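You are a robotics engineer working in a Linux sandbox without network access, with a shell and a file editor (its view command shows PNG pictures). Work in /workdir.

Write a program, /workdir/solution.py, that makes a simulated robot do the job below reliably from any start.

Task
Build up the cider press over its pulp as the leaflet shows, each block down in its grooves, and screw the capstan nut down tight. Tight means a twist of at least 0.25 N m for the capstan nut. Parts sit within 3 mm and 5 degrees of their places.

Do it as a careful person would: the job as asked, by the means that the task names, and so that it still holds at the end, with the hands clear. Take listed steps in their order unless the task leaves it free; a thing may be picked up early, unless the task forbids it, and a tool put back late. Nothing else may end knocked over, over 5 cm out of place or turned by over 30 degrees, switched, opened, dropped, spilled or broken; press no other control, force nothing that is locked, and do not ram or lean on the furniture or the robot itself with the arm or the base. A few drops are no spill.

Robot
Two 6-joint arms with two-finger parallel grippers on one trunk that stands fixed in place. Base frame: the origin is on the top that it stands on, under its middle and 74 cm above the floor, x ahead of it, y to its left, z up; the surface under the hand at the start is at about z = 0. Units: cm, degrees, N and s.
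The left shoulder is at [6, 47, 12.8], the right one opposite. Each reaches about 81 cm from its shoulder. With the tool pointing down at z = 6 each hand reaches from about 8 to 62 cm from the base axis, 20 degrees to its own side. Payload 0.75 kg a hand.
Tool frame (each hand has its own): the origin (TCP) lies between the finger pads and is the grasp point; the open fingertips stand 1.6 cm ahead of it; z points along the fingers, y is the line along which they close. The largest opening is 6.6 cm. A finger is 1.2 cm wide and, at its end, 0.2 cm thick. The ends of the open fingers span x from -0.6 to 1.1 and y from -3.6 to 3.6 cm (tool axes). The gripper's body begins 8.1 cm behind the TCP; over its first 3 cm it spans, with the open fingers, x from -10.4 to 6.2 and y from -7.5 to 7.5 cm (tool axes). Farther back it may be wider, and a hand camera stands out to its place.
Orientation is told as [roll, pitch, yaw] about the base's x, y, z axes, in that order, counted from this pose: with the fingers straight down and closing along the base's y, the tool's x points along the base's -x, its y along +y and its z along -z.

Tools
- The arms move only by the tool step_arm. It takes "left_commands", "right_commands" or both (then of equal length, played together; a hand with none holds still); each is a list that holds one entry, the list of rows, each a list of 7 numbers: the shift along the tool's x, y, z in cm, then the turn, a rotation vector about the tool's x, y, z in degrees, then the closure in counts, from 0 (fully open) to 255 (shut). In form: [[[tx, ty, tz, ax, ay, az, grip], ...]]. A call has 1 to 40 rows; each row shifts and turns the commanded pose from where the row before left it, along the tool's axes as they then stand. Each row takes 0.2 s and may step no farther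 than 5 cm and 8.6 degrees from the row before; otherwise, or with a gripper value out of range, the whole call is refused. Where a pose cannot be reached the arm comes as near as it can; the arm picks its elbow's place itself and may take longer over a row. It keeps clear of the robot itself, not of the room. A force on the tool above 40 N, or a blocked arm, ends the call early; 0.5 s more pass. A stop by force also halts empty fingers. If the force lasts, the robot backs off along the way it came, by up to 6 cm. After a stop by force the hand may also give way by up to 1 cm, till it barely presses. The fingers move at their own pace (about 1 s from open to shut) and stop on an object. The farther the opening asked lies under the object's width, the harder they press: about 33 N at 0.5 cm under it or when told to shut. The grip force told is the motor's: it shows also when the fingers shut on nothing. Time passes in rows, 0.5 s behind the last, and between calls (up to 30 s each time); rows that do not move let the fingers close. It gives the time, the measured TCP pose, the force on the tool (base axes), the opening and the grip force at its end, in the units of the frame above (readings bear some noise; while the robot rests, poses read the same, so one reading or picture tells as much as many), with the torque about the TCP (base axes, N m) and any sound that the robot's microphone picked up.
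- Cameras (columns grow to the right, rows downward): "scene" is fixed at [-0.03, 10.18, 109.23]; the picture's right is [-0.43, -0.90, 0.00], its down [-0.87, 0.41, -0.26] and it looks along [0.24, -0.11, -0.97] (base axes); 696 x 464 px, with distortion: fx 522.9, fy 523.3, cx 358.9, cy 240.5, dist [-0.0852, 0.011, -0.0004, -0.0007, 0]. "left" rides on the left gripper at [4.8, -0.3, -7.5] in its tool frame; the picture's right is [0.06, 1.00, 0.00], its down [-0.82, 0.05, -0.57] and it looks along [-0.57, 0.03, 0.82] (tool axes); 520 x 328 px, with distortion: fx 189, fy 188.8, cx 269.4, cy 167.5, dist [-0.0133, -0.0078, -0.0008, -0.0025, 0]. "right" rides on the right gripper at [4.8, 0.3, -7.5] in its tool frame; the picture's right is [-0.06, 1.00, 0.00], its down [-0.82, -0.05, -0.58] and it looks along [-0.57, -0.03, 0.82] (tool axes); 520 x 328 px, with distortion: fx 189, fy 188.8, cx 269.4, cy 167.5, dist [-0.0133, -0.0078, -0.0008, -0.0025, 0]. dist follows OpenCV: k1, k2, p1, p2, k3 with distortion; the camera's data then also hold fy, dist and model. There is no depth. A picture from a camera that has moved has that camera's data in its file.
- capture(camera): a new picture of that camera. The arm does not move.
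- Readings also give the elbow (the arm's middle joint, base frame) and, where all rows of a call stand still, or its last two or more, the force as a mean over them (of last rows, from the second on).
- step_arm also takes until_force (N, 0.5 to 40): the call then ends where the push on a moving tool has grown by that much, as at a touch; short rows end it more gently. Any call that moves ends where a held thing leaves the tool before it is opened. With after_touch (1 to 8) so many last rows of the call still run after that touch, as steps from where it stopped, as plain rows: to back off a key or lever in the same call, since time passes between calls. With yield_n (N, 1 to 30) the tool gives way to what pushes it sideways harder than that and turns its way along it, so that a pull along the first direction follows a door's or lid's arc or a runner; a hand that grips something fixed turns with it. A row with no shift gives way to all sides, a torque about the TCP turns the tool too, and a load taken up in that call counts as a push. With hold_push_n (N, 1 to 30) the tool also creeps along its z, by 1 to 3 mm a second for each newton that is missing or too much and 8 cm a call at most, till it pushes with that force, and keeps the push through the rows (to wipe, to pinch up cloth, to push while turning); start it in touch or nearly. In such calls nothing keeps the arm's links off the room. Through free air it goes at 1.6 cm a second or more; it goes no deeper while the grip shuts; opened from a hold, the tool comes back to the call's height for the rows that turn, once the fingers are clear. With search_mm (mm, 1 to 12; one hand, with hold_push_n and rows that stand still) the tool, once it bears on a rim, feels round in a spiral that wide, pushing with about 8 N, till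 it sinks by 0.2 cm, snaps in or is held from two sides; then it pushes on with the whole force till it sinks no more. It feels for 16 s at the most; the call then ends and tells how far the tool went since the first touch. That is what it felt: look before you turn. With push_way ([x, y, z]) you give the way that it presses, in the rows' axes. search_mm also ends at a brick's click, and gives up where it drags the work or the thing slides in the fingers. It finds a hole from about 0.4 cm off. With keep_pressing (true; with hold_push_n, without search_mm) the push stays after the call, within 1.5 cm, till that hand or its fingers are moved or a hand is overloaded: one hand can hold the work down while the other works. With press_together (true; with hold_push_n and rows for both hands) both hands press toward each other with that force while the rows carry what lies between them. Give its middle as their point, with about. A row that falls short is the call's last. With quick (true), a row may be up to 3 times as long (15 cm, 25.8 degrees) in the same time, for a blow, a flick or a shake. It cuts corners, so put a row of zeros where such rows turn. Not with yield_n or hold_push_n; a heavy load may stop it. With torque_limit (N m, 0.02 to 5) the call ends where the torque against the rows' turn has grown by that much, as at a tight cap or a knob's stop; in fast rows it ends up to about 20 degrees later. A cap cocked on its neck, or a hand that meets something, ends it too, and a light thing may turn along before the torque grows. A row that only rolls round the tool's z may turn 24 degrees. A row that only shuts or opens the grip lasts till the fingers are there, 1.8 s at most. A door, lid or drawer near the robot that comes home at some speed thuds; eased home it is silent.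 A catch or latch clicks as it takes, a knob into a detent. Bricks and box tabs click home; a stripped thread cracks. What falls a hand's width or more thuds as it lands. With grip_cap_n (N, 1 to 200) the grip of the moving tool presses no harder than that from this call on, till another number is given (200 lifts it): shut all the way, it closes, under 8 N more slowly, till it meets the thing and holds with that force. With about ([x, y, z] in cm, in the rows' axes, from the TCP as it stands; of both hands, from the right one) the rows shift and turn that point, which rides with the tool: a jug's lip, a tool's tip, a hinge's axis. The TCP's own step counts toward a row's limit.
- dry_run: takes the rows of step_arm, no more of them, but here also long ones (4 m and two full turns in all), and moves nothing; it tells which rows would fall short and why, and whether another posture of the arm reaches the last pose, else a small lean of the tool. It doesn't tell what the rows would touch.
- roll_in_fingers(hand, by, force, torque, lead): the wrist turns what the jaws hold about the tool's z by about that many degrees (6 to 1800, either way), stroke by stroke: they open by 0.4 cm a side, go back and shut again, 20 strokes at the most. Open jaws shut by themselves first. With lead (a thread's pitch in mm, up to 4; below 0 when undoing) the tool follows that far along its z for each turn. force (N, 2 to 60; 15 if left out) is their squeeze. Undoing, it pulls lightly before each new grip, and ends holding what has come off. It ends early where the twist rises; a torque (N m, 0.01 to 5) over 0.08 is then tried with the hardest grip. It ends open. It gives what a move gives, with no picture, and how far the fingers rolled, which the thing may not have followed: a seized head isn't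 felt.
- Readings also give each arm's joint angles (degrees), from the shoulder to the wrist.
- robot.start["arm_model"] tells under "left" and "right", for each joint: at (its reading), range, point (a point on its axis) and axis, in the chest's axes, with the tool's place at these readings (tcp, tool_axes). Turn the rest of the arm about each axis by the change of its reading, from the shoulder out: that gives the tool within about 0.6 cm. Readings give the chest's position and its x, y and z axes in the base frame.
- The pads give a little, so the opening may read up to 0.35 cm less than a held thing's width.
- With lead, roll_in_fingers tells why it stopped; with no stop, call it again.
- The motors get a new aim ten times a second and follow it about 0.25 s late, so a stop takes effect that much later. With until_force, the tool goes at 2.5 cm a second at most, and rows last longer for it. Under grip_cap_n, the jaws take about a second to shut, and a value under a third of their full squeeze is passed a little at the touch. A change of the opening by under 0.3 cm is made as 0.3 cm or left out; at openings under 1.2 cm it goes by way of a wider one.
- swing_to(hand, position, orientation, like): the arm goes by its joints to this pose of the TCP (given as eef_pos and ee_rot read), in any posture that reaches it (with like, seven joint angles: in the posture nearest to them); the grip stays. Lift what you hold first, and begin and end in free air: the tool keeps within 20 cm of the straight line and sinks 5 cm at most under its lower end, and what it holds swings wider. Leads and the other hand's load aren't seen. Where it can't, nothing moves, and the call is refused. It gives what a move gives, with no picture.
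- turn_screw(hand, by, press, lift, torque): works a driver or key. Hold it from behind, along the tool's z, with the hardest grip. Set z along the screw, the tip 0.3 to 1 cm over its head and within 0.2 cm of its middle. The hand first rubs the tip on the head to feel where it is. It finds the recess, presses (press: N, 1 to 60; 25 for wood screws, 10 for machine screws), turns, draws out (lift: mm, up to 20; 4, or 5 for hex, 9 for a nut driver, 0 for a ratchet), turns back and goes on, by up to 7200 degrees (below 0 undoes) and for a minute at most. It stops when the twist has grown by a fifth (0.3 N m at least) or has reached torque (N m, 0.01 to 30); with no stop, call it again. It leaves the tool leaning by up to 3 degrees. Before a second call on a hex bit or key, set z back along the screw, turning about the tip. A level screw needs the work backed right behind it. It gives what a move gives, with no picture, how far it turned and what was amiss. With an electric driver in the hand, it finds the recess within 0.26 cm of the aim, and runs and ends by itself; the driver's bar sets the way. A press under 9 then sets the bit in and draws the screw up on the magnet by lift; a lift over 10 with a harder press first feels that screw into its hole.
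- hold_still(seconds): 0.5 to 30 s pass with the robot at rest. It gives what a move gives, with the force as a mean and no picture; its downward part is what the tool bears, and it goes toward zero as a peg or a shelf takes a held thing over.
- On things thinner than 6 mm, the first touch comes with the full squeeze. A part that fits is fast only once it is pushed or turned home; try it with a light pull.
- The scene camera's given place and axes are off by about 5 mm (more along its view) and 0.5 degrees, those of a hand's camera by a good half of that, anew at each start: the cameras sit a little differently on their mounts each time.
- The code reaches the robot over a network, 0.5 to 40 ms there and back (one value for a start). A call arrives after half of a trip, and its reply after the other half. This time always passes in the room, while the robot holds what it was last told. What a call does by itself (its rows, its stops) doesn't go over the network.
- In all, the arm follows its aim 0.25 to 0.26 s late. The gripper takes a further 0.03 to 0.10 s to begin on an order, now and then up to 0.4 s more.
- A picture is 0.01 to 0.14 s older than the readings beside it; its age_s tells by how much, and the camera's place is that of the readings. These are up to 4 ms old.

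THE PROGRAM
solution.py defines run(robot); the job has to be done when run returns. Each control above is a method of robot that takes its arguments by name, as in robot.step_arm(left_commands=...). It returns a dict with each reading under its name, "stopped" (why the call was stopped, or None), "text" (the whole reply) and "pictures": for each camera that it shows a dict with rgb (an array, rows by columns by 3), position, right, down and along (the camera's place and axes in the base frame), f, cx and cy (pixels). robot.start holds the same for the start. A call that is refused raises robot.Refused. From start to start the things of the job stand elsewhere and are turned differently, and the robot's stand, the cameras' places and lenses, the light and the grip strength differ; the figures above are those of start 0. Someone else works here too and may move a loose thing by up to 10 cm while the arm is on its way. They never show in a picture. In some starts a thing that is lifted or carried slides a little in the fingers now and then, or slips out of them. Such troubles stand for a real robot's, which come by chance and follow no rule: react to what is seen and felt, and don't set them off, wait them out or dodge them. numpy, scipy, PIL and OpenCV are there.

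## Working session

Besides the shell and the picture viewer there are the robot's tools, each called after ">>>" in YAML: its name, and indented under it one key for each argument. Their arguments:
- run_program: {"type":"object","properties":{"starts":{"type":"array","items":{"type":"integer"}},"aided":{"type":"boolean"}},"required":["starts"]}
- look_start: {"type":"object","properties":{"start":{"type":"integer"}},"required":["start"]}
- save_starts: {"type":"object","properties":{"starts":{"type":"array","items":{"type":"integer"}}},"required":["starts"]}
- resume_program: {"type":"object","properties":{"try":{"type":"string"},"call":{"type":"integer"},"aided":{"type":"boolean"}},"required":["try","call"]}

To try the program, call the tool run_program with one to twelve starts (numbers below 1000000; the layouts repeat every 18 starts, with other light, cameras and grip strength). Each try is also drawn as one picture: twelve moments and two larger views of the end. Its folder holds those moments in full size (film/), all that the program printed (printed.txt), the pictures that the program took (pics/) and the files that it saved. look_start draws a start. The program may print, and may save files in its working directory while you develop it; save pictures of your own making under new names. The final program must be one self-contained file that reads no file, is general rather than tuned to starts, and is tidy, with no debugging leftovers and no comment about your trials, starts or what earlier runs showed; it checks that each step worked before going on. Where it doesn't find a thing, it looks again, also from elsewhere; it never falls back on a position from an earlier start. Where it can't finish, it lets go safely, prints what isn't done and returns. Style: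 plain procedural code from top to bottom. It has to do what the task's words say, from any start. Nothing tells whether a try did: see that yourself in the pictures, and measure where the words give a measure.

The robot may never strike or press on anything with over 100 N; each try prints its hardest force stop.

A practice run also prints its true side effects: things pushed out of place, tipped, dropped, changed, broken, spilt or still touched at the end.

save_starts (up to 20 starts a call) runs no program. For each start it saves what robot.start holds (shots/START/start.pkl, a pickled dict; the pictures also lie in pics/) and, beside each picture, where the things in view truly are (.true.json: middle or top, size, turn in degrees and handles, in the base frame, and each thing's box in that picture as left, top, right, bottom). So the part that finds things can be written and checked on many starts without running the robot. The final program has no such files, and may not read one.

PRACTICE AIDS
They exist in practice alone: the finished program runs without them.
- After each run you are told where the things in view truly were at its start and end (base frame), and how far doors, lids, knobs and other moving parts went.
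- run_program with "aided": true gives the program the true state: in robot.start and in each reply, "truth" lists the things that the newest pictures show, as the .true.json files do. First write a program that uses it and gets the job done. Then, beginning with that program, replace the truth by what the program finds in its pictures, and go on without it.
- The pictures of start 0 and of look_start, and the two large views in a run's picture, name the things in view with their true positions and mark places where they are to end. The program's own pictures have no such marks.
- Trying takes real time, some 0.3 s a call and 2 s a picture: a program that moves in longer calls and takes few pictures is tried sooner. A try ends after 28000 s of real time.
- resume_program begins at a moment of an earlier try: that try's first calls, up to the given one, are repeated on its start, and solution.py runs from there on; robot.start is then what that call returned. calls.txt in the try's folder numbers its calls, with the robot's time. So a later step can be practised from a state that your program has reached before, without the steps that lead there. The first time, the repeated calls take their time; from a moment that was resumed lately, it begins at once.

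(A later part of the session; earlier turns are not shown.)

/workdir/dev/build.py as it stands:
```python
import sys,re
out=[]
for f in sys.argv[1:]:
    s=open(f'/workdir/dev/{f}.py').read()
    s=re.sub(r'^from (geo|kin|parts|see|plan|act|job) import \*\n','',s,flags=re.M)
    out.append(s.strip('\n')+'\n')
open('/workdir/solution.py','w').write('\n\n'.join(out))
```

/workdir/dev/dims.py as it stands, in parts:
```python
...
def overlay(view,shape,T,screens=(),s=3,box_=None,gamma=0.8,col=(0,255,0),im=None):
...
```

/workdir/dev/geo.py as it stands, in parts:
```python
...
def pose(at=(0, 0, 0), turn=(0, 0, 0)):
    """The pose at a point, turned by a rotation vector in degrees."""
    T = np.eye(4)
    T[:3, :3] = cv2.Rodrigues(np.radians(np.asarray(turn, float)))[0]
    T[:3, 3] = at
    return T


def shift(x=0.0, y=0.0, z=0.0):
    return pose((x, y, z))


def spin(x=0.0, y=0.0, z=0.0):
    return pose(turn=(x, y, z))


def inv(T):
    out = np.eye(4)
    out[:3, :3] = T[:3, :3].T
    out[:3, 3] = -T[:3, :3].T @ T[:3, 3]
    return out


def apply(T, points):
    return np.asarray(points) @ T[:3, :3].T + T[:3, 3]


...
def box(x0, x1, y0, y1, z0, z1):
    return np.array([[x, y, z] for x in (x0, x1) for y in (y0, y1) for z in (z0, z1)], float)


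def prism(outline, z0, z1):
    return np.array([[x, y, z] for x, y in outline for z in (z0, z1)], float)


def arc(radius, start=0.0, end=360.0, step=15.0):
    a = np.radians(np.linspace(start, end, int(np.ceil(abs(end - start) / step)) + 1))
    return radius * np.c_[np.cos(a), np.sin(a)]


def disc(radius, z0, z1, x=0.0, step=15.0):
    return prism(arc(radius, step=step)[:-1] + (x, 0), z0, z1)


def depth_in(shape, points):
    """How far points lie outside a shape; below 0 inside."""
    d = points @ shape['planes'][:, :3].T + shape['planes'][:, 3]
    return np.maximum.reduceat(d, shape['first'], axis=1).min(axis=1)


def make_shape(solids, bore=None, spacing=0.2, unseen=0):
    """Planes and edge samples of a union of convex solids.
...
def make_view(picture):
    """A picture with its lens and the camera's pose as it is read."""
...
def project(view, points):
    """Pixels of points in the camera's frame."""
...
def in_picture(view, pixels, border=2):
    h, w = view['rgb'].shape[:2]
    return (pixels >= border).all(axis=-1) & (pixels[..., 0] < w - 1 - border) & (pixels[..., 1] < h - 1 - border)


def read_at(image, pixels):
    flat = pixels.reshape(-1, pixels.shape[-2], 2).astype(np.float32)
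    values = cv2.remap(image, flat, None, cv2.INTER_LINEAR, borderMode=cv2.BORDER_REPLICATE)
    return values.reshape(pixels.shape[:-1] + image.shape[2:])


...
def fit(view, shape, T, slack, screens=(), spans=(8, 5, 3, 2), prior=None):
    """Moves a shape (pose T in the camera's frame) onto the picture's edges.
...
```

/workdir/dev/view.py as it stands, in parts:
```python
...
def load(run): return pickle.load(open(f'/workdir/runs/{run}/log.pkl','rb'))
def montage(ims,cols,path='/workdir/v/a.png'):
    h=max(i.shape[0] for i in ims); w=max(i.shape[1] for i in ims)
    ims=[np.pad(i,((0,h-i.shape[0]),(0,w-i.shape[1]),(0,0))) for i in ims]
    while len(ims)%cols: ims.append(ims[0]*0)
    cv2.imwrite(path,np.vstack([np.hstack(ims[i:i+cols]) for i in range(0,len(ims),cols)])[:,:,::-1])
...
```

```bash
cd /workdir/dev
cat > parts.py <<'EOF'
from geo import *

# ---------------------------------------------------------------- the parts of the kit (cm)

BOARD_TOP = 1.1
RIM = 13.7                  # the staves' tops over the board; the press's frame lies there, on the spindle
PULP, SPINDLE_TOP, SPINDLE = -1.2, 7.9, 0.68
PLATE_FLOOR, PLATE_TOP, KNOB_X, KNOB_TOP = 1.0, 1.5, 5.6, 3.5
GROOVE = 3.3                # from the spindle to the middle of a block
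NOTCH_FLOOR = 2.0


def plate_strip(x0, y0, y1, radius=7.05):
    """The outline of a half plate beyond x0, between y0 and y1."""
    y0, y1 = np.clip([y0, y1], -np.sqrt(radius ** 2 - x0 ** 2), np.sqrt(radius ** 2 - x0 ** 2))
    return np.vstack([arc(radius, *np.degrees(np.arcsin([y0 / radius, y1 / radius])), 4), [[x0, y0], [x0, y1]]])


def notched_block(half, teeth):
    return [box(-half, half, -1, 1, 0, NOTCH_FLOOR)] + [box(a, b, -1, 1, NOTCH_FLOOR, 2.6) for a, b in teeth]


SHAPES = {
    'half plate': make_shape([prism(plate_strip(0.25, -8, 8), 0, PLATE_FLOOR), disc(0.7, PLATE_TOP, KNOB_TOP, KNOB_X)]
                             + [prism(plate_strip(*strip), PLATE_FLOOR, PLATE_TOP)
                                for strip in ((0.25, -8, -4.4), (0.95, -2.2, 2.2), (0.25, 4.4, 8))],
                             bore=(0.92, [PLATE_FLOOR]), spacing=0.25),
    'long block': make_shape(notched_block(5.2, [(-5.2, -4.4), (-2.2, 2.2), (4.4, 5.2)])),
    'dark block': make_shape(notched_block(4.8, [(-4.8, -1.5), (1.5, 4.8)])),
    'thrust bar': make_shape([box(-4.6, 4.6, -1.4, 1.4, 0, 1.2)], bore=(0.77, [0, 1.2])),
    'collar': make_shape([disc(1.6, 0, 0.6, step=7.5)], bore=(0.72, [0, 0.6])),
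    'nut': make_shape([disc(1.55, 0, 2.4), box(-2.9, 2.9, -0.47, 0.47, 0.65, 2.39),
                       box(-0.47, 0.47, -2.9, 2.9, 0.65, 2.39)], bore=(0.75, [0, 2.4]), spacing=0.15),
    'press': make_shape([apply(spin(z=15 * k), box(7.28, 8.02, -0.84, 0.84, -8, 0)) for k in range(24)]
                        + [np.vstack([disc(SPINDLE, PULP, SPINDLE_TOP - 0.3), disc(0.45, PULP, SPINDLE_TOP)]),
                           box(-0.15, 0.15, 5.87, 7.28, PULP, 0), box(-0.15, 0.15, -7.28, -5.87, PULP, 0),
                           disc(8.22, -2.42, -1.2, step=6), disc(9.8, -11, -9.9, step=6), disc(7.33, -8, PULP, step=7.5)],
                        spacing=0.3, unseen=1),
    'board': make_shape([box(-15, 15, -40, 40, -BOARD_TOP, 0)], spacing=0.7),
}
EOF
cat > data.py <<'EOF'
import os; os.environ['OPENBLAS_NUM_THREADS']='1'
import sys; sys.path.insert(0,'/workdir/dev')
from dims import overlay; from view import *; from kin import *; from parts import *
import json,glob,time
np.set_printoptions(linewidth=200,suppress=True,precision=2)
KIND={'brass collar':'collar','capstan nut':'nut','basket press':'press','cider press board':'board'}
def things(t): return t['things'] if isinstance(t,dict) else t
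def rough(t):
    k=KIND.get(t['name'],t['name']); c=t['centre']; Y=pose(c,[0,0,t['yaw']])
    if k=='half plate': return k,[Y@spin(z=90)@shift(-3.65,0,-1.75)]
    if k=='press': return k,[pose([c[0]+1.2,c[1],14.8])]
    if k=='board': return k,[pose([c[0],c[1],1.1])]
    if k not in SHAPES: return k,[]
    hz=SHAPES[k]['corners'][:,2].max()/2
    if t['tilt']>60: return k,[Y@spin(x=s)@shift(z=-hz) for s in (90,-90)]
    return k,[Y@shift(z=-hz)]
RUNS=['006_start%d'%s for s in (21,23,24,26,27,28)]
EOF
cat > t8.py <<'EOF'
from data import *
ims=[]
for run in RUNS:
    L=load(run); l=L[2]; v=make_view(l['pic'])
    X,Y=np.meshgrid(np.arange(58,6,-1/6),np.arange(52,-52,-1/6),indexing='ij')
    im=read_at(v['rgb'],project(v,apply(inv(v['read']),np.stack([X,Y,X*0+2],-1))))
    ims.append(im.astype(np.uint8))
montage(ims,2)
ims=[]
for run in ('007_start19','007_start22','007_start31'):
    l=[l for l in load(run)['log'] if 'pic' in l][0]; v=make_view(l['pic'])
    ims.append(overlay(v,SHAPES['press'],inv(v['read'])@pose([34,.5,14.8]),s=1.6,box_=(100,0,440,250),gamma=1))
montage(ims,3,'/workdir/v/b.png')
EOF
python3 t8.py
```

```text
(no output)
```

View /workdir/v/a.png

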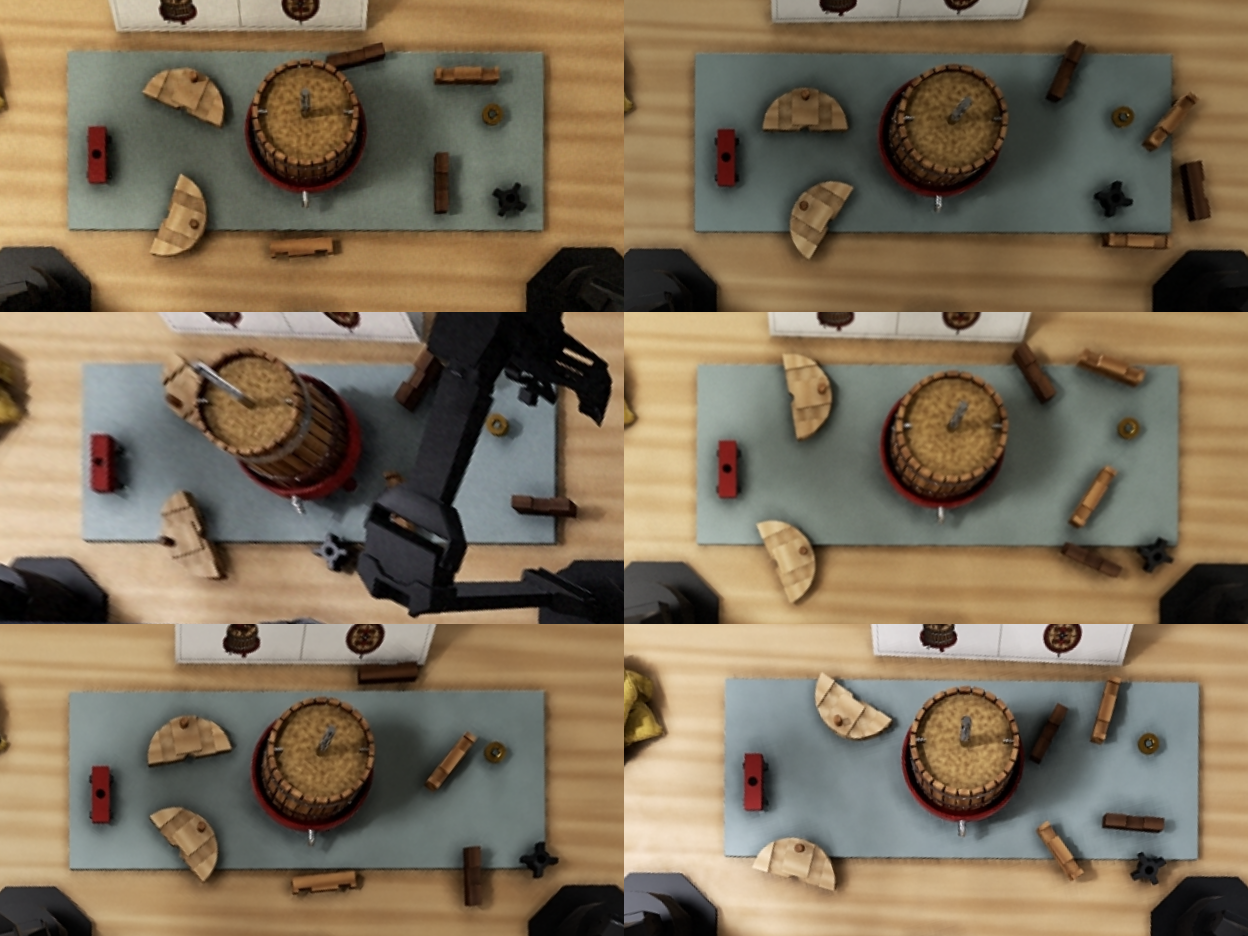

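View /workdir/v/b.png

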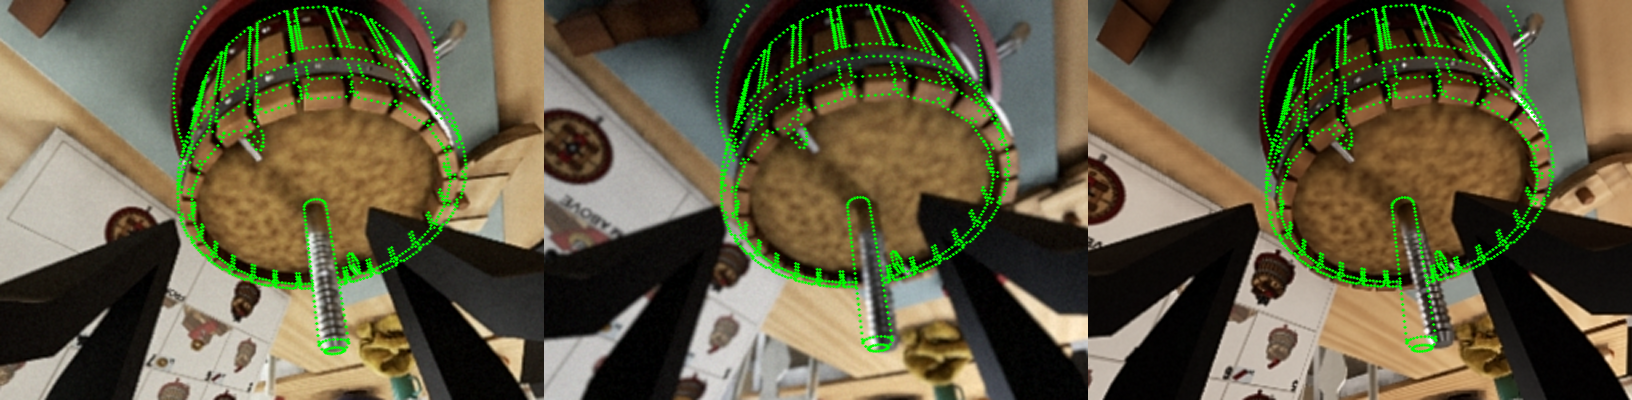

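```bash
cd /workdir/dev; cat > t9.py <<'EOF'
from data import *
def surface(shape,n=300):
    rng=np.random.default_rng(0); lo,hi=shape['corners'].min(0),shape['corners'].max(0)
    p=rng.uniform(lo,hi,(20000,3)); d=depth_in(shape,p); return p[(d<0)&(d>-0.35)&(depth_in(shape,p+[0,0,.36])>0)&(depth_in(shape,p*[1.1,1.2,1])<0)][:n]
def feat(c): c=np.log(np.asarray(c)+6); return np.stack([c.mean(-1),c[...,0]-c[...,2],c[...,1]-(c[...,0]+c[...,2])/2],-1)
rows={}; labels=[]
rng=np.random.default_rng(0)
for run in RUNS:
    L=load(run); T=things(L[0]['truth']); B=[rough(t)[1][0] for t in T if t['name']=='cider press board'][0]
    for i,l in enumerate(L):
        if l['tag'] in('start','finger','other','press'): continue
        v=make_view(l['pic']); C=inv(v['read'])
        g=apply(B,np.array([[x,y,0] for x in np.arange(-13,14,1.) for y in np.arange(-38,39,1.) if np.hypot(x,y)>12])); P=apply(C,g); px=project(v,P); ok=in_picture(v,px)&(P[:,2]>3)
        if l['hand']!='scene': ok&=px[:,1]<125
        f=feat(read_at(v['rgb'],px[ok][None])[0]); f=f[f[:,0]>3.8]
        if len(f)<10: print('no board',run,i); continue
        ref=np.median(f[f[:,1]<np.percentile(f[:,1],60)],0); rows.setdefault('ref',[]).append(ref)
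        g=apply(B,np.array([[x,y,-1.1] for x in np.arange(-24,19,1.) for y in np.arange(-38,39,1.) if abs(x)>16.5])); P=apply(C,g); px=project(v,P); ok=in_picture(v,px)&(P[:,2]>3)
        if l['hand']!='scene': ok&=px[:,1]<125
        if ok.sum()>40: rows.setdefault('table',[]).append(np.median(feat(read_at(v['rgb'],px[ok][None])[0]),0)-ref)
        for t in ([l['thing']] if l['hand']!='scene' else things(l['truth'])):
            k,Ws=rough(t)
            if k in('press','board') or not Ws: continue
            best=max((fit(v,SHAPES[k],C@pose(rng.normal(0,.6,3))@W@spin(*rng.normal(0,4,3)),[1,1,1,12,12,5],prior=C@W,spans=(8,5,3,2,2) if l['hand']!='scene' else (4,3,2)) for W in Ws for n in range(12)),key=lambda r:r[1])
            labels.append((run,i,k,best[0],best[1]))
            px=project(v,apply(best[0],surface(SHAPES[k]))); px=px[in_picture(v,px)]
            rows.setdefault(k+('S' if l['hand']=='scene' else 'H'),[]).append(np.r_[np.median(feat(read_at(v['rgb'],px[None])[0]),0)-ref,best[1]])
for k in sorted(rows): r=np.array(rows[k]); print(k.ljust(12),len(r),'p5',np.percentile(r,5,0),'med',np.median(r,0),'p95',np.percentile(r,95,0))
EOF
python3 t9.py
```

```text
Traceback (most recent call last):
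  File "/workdir/dev/t9.py", line 22, in <module>
    k,Ws=rough(t)
         ~~~~~^^^
  File "/workdir/dev/data.py", line 9, in rough
    k=KIND.get(t['name'],t['name']); c=t['centre']; Y=pose(c,[0,0,t['yaw']])
                                                                  ~^^^^^^^
KeyError: 'yaw'
```

```bash
cd /workdir; ls; ls dev; wc -l dev/*.py
```

```text
dev
pics
runs
shots
solution.py
start0
v
build.py
data.py
dims.py
geo.py
kin.py
mini.py
parts.py
poses0.pkl
t1.py
t2.py
t3.py
t4.py
t5.py
t6.py
t7.py
t8.py
t9.py
view.py
x1.py
    7 dev/build.py
   17 dev/data.py
   34 dev/dims.py
  248 dev/geo.py
   57 dev/kin.py
   27 dev/mini.py
   40 dev/parts.py
   28 dev/t1.py
   27 dev/t2.py
   24 dev/t3.py
   32 dev/t4.py
    8 dev/t5.py
   19 dev/t6.py
   19 dev/t7.py
   13 dev/t8.py
   28 dev/t9.py
   12 dev/view.py
   19 dev/x1.py
  659 total
```

```bash
cd /workdir/dev; cat geo.py; cat kin.py; cat parts.py; cat build.py
```

```text
import cv2
import numpy as np
from scipy.spatial import ConvexHull
from scipy.spatial.transform import Rotation

# ---------------------------------------------------------------- poses (4 x 4, cm and degrees)

UP = np.array([0.0, 0.0, 1.0])


def unit(v):
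    return v / (np.linalg.norm(v, axis=-1, keepdims=True) + 1e-12)


def pose(at=(0, 0, 0), turn=(0, 0, 0)):
    """The pose at a point, turned by a rotation vector in degrees."""
    T = np.eye(4)
    T[:3, :3] = cv2.Rodrigues(np.radians(np.asarray(turn, float)))[0]
    T[:3, 3] = at
    return T


def shift(x=0.0, y=0.0, z=0.0):
    return pose((x, y, z))


def spin(x=0.0, y=0.0, z=0.0):
    return pose(turn=(x, y, z))


def inv(T):
    out = np.eye(4)
    out[:3, :3] = T[:3, :3].T
    out[:3, 3] = -T[:3, :3].T @ T[:3, 3]
    return out


def apply(T, points):
    return np.asarray(points) @ T[:3, :3].T + T[:3, 3]


def six(T):
    """A pose as its shift and its rotation vector."""
    return np.r_[T[:3, 3], Rotation.from_matrix(T[:3, :3]).as_rotvec(degrees=True)]


def gap(A, B):
    """Distance and angle between two poses."""
    d = six(inv(A) @ B)
    return np.linalg.norm(d[:3]), np.linalg.norm(d[3:])


def angle(a, b):
    return np.degrees(np.arccos(np.clip(unit(np.asarray(a, float)) @ unit(np.asarray(b, float)), -1, 1)))


def wrap(a, period=360.0):
    return (a + period / 2) % period - period / 2


def heading(v):
    return np.degrees(np.arctan2(v[1], v[0]))


# ---------------------------------------------------------------- shapes, as unions of convex solids


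def box(x0, x1, y0, y1, z0, z1):
    return np.array([[x, y, z] for x in (x0, x1) for y in (y0, y1) for z in (z0, z1)], float)


def prism(outline, z0, z1):
    return np.array([[x, y, z] for x, y in outline for z in (z0, z1)], float)


def arc(radius, start=0.0, end=360.0, step=15.0):
    a = np.radians(np.linspace(start, end, int(np.ceil(abs(end - start) / step)) + 1))
    return radius * np.c_[np.cos(a), np.sin(a)]


def disc(radius, z0, z1, x=0.0, step=15.0):
    return prism(arc(radius, step=step)[:-1] + (x, 0), z0, z1)


def depth_in(shape, points):
    """How far points lie outside a shape; below 0 inside."""
    d = points @ shape['planes'][:, :3].T + shape['planes'][:, 3]
    return np.maximum.reduceat(d, shape['first'], axis=1).min(axis=1)


def make_shape(solids, bore=None, spacing=0.2, unseen=0):
    """Planes and edge samples of a union of convex solids.

    bore is (radius, heights of its rims) of a hole along z; the last `unseen` solids give no edges.
    """
    planes, first, samples = [], [], []
    for k, corners in enumerate(solids):
        hull = ConvexHull(corners)
        first.append(len(planes))
        planes += list(np.unique(hull.equations.round(6) + 0.0, axis=0))
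        if k >= len(solids) - unseen:
            continue
        for i, near in enumerate(hull.neighbors):
            for corner, j in enumerate(near):
                n1, n2 = hull.equations[i, :3], hull.equations[j, :3]
                if j > i and n1 @ n2 < 0.99999:
                    a, b = corners[np.delete(hull.simplices[i], corner)]
                    count = max(1, round(np.linalg.norm(b - a) / spacing))
                    samples += [np.r_[a + (b - a) * (s + 0.5) / count, unit(b - a), n1, n2] for s in range(count)]
    shape = {'planes': np.array(planes), 'first': np.array(first), 'corners': np.vstack(solids)}
    samples = np.array(samples).reshape(-1, 12)
    across = np.cross(samples[:, 3:6], samples[:, 6:9])
    filled = sum(depth_in(shape, samples[:, :3] + 0.06 * (np.cos(a) * samples[:, 6:9] + np.sin(a) * across)) < 0
                 for a in np.radians(np.arange(22.5, 360, 45)))
    smooth = np.sum(samples[:, 6:9] * samples[:, 9:12], axis=1) > 0.9
    samples = samples[np.where(smooth, filled < 6, (filled != 4) & (filled < 8))]
    if bore:
        samples = samples[np.hypot(samples[:, 0], samples[:, 1]) > bore[0]]
        ring = np.array([[x, y, z, -y / bore[0], x / bore[0], 0, 0, 0, 1, 1, 0, 0]
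                         for x, y in arc(bore[0], step=12)[:-1] for z in bore[1]])
        samples = np.vstack([samples, ring[depth_in(shape, ring[:, :3]) < 0.01]])
    shape.update(points=samples[:, :3], along=samples[:, 3:6], face1=samples[:, 6:9], face2=samples[:, 9:12])
    shape['smooth'] = np.sum(shape['face1'] * shape['face2'], axis=1) > 0.9
    return shape


def hidden_by(shape, eye, points, margin=-0.02):
    """Which points the shape, grown by the margin, hides from the eye (all in the shape's frame)."""
    planes = shape['planes']
    at_eye = planes[:, :3] @ eye + planes[:, 3] - margin
    rate = (points - eye) @ planes[:, :3].T
    rate[np.abs(rate) < 1e-9] = 1e-9
    t = -at_eye / rate
    enter = np.maximum.reduceat(np.where(rate < 0, t, 0.0), shape['first'], axis=1)
    leave = np.minimum.reduceat(np.where(rate > 0, t, 1.0), shape['first'], axis=1)
    return (np.maximum(enter, 0) < np.minimum(leave, 1)).any(axis=1)


# ---------------------------------------------------------------- pictures


def make_view(picture):
    """A picture with its lens and the camera's pose as it is read."""
    T = np.eye(4)
    T[:3, :3] = Rotation.from_matrix(np.c_[picture['right'], picture['down'], picture['along']]).as_matrix()
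    T[:3, 3] = picture['position']
    rgb = np.asarray(picture['rgb'], np.float32)
    tone = cv2.GaussianBlur(np.sqrt(rgb + 12.0) * 16.0, (0, 0), 0.6)
    return {'rgb': rgb, 'tone': tone, 'read': T, 'dist': np.asarray(picture.get('dist', np.zeros(5)), float),
            'f': np.array([picture['f'], picture.get('fy', picture['f'])]),
            'c': np.array([picture['cx'], picture['cy']])}


def project(view, points):
    """Pixels of points in the camera's frame."""
    z = np.maximum(points[..., 2], 0.5)
    x, y = np.clip(points[..., 0] / z, -2, 2), np.clip(points[..., 1] / z, -2, 2)
    k1, k2, p1, p2, k3 = view['dist']
    r2 = x * x + y * y
    bend = 1 + r2 * (k1 + r2 * (k2 + r2 * k3))
    u = x * bend + 2 * p1 * x * y + p2 * (r2 + 2 * x * x)
    v = y * bend + p1 * (r2 + 2 * y * y) + 2 * p2 * x * y
    return np.stack([u, v], axis=-1) * view['f'] + view['c']


def in_picture(view, pixels, border=2):
    h, w = view['rgb'].shape[:2]
    return (pixels >= border).all(axis=-1) & (pixels[..., 0] < w - 1 - border) & (pixels[..., 1] < h - 1 - border)


def read_at(image, pixels):
    flat = pixels.reshape(-1, pixels.shape[-2], 2).astype(np.float32)
    values = cv2.remap(image, flat, None, cv2.INTER_LINEAR, borderMode=cv2.BORDER_REPLICATE)
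    return values.reshape(pixels.shape[:-1] + image.shape[2:])


def seen_edges(view, shape, T, screens=()):
    """The edge samples of a shape at T (camera's frame) that show: points, pixels and normals in the picture.

    screens lists (shape, pose, margin) of what may stand in front.
    """
    eye = inv(T)[:3, 3]
    sight = eye - shape['points']
    front1, front2 = np.sum(shape['face1'] * sight, axis=1) > 0, np.sum(shape['face2'] * sight, axis=1) > 0
    keep = np.where(shape['smooth'], front1 != front2, front1 | front2)
    points, along = shape['points'][keep], shape['along'][keep]
    placed = apply(T, points)
    keep = in_picture(view, project(view, placed)) & (placed[:, 2] > 1)
    points, along = points[keep], along[keep]
    keep = ~hidden_by(shape, eye, points)
    for other, S, margin in screens:
        keep &= ~hidden_by(other, inv(S)[:3, 3], apply(inv(S) @ T, points), margin)
    points, along = points[keep], along[keep]
    pixels = project(view, apply(T, points))
    tangent = unit(project(view, apply(T, points + 0.02 * along)) - pixels)
    return points, pixels, np.c_[-tangent[:, 1], tangent[:, 0]]


def edge_profiles(view, pixels, normals, span):
    """The strength of the picture's edges along each normal, every half pixel."""
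    steps = np.arange(-span - 1, span + 1.01, 0.5)
    line = pixels[:, None] + steps[None, :, None] * normals[:, None]
    side = np.c_[normals[:, 1], -normals[:, 0]][:, None]
    tone = sum(read_at(view['tone'], line + s * side) for s in (-1.5, 0, 1.5)) / 3
    step = tone[:, 2:] - tone[:, :-2]
    grey = step.mean(axis=2, keepdims=True)
    return steps[1:-1], np.sqrt(grey[..., 0] ** 2 + 4 * np.mean((step - grey) ** 2, axis=2))


def edge_peaks(view, pixels, normals, span, count=4):
    """The places of the strongest edges along each normal and how far to trust them."""
    steps, strength = edge_profiles(view, pixels, normals, span)
    left, mid, right = strength[:, :-2], strength[:, 1:-1], strength[:, 2:]
    peak = np.where((mid > left) & (mid >= right), mid, 0)
    place = steps[1:-1] + 0.25 * np.clip((left - right) / np.minimum(left - 2 * mid + right, -1e-6), -1, 1)
    order = np.argsort(-peak, axis=1)[:, :count]
    peak = np.take_along_axis(peak, order, axis=1)
    return np.take_along_axis(place, order, axis=1), peak ** 2 / (peak ** 2 + 36)


def fit(view, shape, T, slack, screens=(), spans=(8, 5, 3, 2), prior=None):
    """Moves a shape (pose T in the camera's frame) onto the picture's edges.

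    slack tells how far it may lie from the prior, along and about its own axes. Gives the pose, the share
    of its edges that was found, their number and the information matrix.
    """
    prior = T if prior is None else prior
    stiff = np.diag(1 / np.asarray(slack, float) ** 2) if np.ndim(slack) == 1 else slack
    found, info = np.zeros(1), np.zeros((6, 6))
    for span in spans:
        points, pixels, normals = seen_edges(view, shape, T, screens)
        if len(points) < 12:
            return T, 0.0, 0, np.zeros((6, 6))
        places, trust = edge_peaks(view, pixels, normals, span)
        for width in span * np.array([0.6, 0.45, 0.35, 0.3]):
            placed = apply(T, points)
            off = places - np.sum((project(view, placed) - pixels) * normals, axis=1)[:, None]
            weight = trust * np.exp(-0.5 * (off / width) ** 2)
            found = weight.max(axis=1)
            error = np.sum(weight * off, axis=1) / (weight.sum(axis=1) + 1e-9)
            pull = normals * view['f'] / placed[:, 2:]
            pull = np.c_[pull, -np.sum(pull * placed[:, :2], axis=1) / placed[:, 2]] @ T[:3, :3]
            J = np.c_[pull, np.radians(np.cross(points, pull))]
            weighted = J.T * found / (8 * width ** 2)
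            info = weighted @ J
            move = np.linalg.solve(info + stiff, weighted @ error - stiff @ six(inv(prior) @ T))
            T = T @ pose(move[:3], move[3:])
    return T, float(found.mean()), len(found), info
from geo import *

# ---------------------------------------------------------------- the arms' kinematics

HANDS = ('left', 'right')
TOOL_DOWN = np.diag([-1.0, 1.0, -1.0, 1.0])


def read_tool(reply, hand):
    T = np.eye(4)
    T[:3, :3] = Rotation.from_euler('xyz', reply[hand + '_ee_rot'], degrees=True).as_matrix()
    T = T @ TOOL_DOWN
    T[:3, 3] = reply[hand + '_eef_pos']
    return T


def read_links(start, hand):
    """The shoulder's place and the lengths of upper arm, forearm and hand."""
    model = start['arm_model'][hand]
    shoulder, elbow, wrist = (np.array(model['point'][i]) for i in (1, 3, 5))
    chest = np.array(start['chest position']) + shoulder @ np.array(start['chest axes'])
    return {'shoulder': chest, 'upper': np.linalg.norm(elbow - shoulder), 'fore': np.linalg.norm(wrist - elbow),
            'hand': np.linalg.norm(model['tcp'] - wrist)}


def forearm_frame(arm, q):
    """At the wrist, with z along the forearm and y along the elbow's axis."""
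    turned = pose(arm['shoulder'], (0, 0, q[0]))
    return turned @ spin(y=q[1]) @ shift(z=arm['upper']) @ spin(y=q[2]) @ shift(z=arm['fore'])


def tool_at(arm, q):
    return forearm_frame(arm, q) @ spin(z=q[3]) @ spin(y=q[4]) @ spin(z=q[5]) @ shift(z=arm['hand'])


def joints_for(arm, T):
    """Waist, shoulder, elbow, forearm roll, wrist bend and tool roll for a tool pose, the elbow up."""
    d = T[:3, 3] - arm['hand'] * T[:3, 2] - arm['shoulder']
    a, b, span = arm['upper'], arm['fore'], np.linalg.norm(d)
    bend = np.arccos(np.clip((span ** 2 - a * a - b * b) / (2 * a * b), -1, 1))
    rise = np.arctan2(np.hypot(d[0], d[1]), d[2]) - np.arctan2(b * np.sin(bend), a + b * np.cos(bend))
    q = np.r_[heading(d), np.degrees([rise, bend]), 0, 0, 0]
    R = forearm_frame(arm, q)[:3, :3].T @ T[:3, :3]
    q[3:] = np.degrees([np.arctan2(R[1, 2], R[0, 2]), np.arccos(np.clip(R[2, 2], -1, 1)), np.arctan2(R[2, 1], -R[2, 0])])
    return q


def rows_between(poses, grip):
    steps = [six(inv(A) @ B) for A, B in zip(poses, poses[1:])]
    return [[*map(float, step), int(grip)] for step in steps]


def straight(A, B, pace=3.0, turn=7.0):
    """Poses from A (left out) to B along a straight line."""
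    d = six(inv(A) @ B)
    count = int(max(1, np.ceil(np.linalg.norm(d[:3]) / pace), np.ceil(np.linalg.norm(d[3:]) / turn)))
    return [A @ pose(d[:3] * k / count, d[3:] * k / count) for k in range(1, count + 1)]
from geo import *

# ---------------------------------------------------------------- the parts of the kit (cm)

BOARD_TOP = 1.1
RIM = 13.7                  # the staves' tops over the board; the press's frame lies there, on the spindle
PULP, SPINDLE_TOP, SPINDLE = -1.2, 7.9, 0.68
PLATE_FLOOR, PLATE_TOP, KNOB_X, KNOB_TOP = 1.0, 1.5, 5.6, 3.5
GROOVE = 3.3                # from the spindle to the middle of a block
NOTCH_FLOOR = 2.0


def plate_strip(x0, y0, y1, radius=7.05):
    """The outline of a half plate beyond x0, between y0 and y1."""
    y0, y1 = np.clip([y0, y1], -np.sqrt(radius ** 2 - x0 ** 2), np.sqrt(radius ** 2 - x0 ** 2))
    return np.vstack([arc(radius, *np.degrees(np.arcsin([y0 / radius, y1 / radius])), 4), [[x0, y0], [x0, y1]]])


def notched_block(half, teeth):
    return [box(-half, half, -1, 1, 0, NOTCH_FLOOR)] + [box(a, b, -1, 1, NOTCH_FLOOR, 2.6) for a, b in teeth]


SHAPES = {
    'half plate': make_shape([prism(plate_strip(0.25, -8, 8), 0, PLATE_FLOOR), disc(0.7, PLATE_TOP, KNOB_TOP, KNOB_X)]
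                             + [prism(plate_strip(*strip), PLATE_FLOOR, PLATE_TOP)
                                for strip in ((0.25, -8, -4.4), (0.95, -2.2, 2.2), (0.25, 4.4, 8))],
                             bore=(0.92, [PLATE_FLOOR]), spacing=0.25),
    'long block': make_shape(notched_block(5.2, [(-5.2, -4.4), (-2.2, 2.2), (4.4, 5.2)])),
    'dark block': make_shape(notched_block(4.8, [(-4.8, -1.5), (1.5, 4.8)])),
    'thrust bar': make_shape([box(-4.6, 4.6, -1.4, 1.4, 0, 1.2)], bore=(0.77, [0, 1.2])),
    'collar': make_shape([disc(1.6, 0, 0.6, step=7.5)], bore=(0.72, [0, 0.6])),
    'nut': make_shape([disc(1.55, 0, 2.4), box(-2.9, 2.9, -0.47, 0.47, 0.65, 2.39),
                       box(-0.47, 0.47, -2.9, 2.9, 0.65, 2.39)], bore=(0.75, [0, 2.4]), spacing=0.15),
    'press': make_shape([apply(spin(z=15 * k), box(7.28, 8.02, -0.84, 0.84, -8, 0)) for k in range(24)]
                        + [np.vstack([disc(SPINDLE, PULP, SPINDLE_TOP - 0.3), disc(0.45, PULP, SPINDLE_TOP)]),
                           box(-0.15, 0.15, 5.87, 7.28, PULP, 0), box(-0.15, 0.15, -7.28, -5.87, PULP, 0),
                           disc(8.22, -2.42, -1.2, step=6), disc(9.8, -11, -9.9, step=6), disc(7.33, -8, PULP, step=7.5)],
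                        spacing=0.3, unseen=1),
    'board': make_shape([box(-15, 15, -40, 40, -BOARD_TOP, 0)], spacing=0.7),
}
import sys,re
out=[]
for f in sys.argv[1:]:
    s=open(f'/workdir/dev/{f}.py').read()
    s=re.sub(r'^from (geo|kin|parts|see|plan|act|job) import \*\n','',s,flags=re.M)
    out.append(s.strip('\n')+'\n')
open('/workdir/solution.py','w').write('\n\n'.join(out))
```

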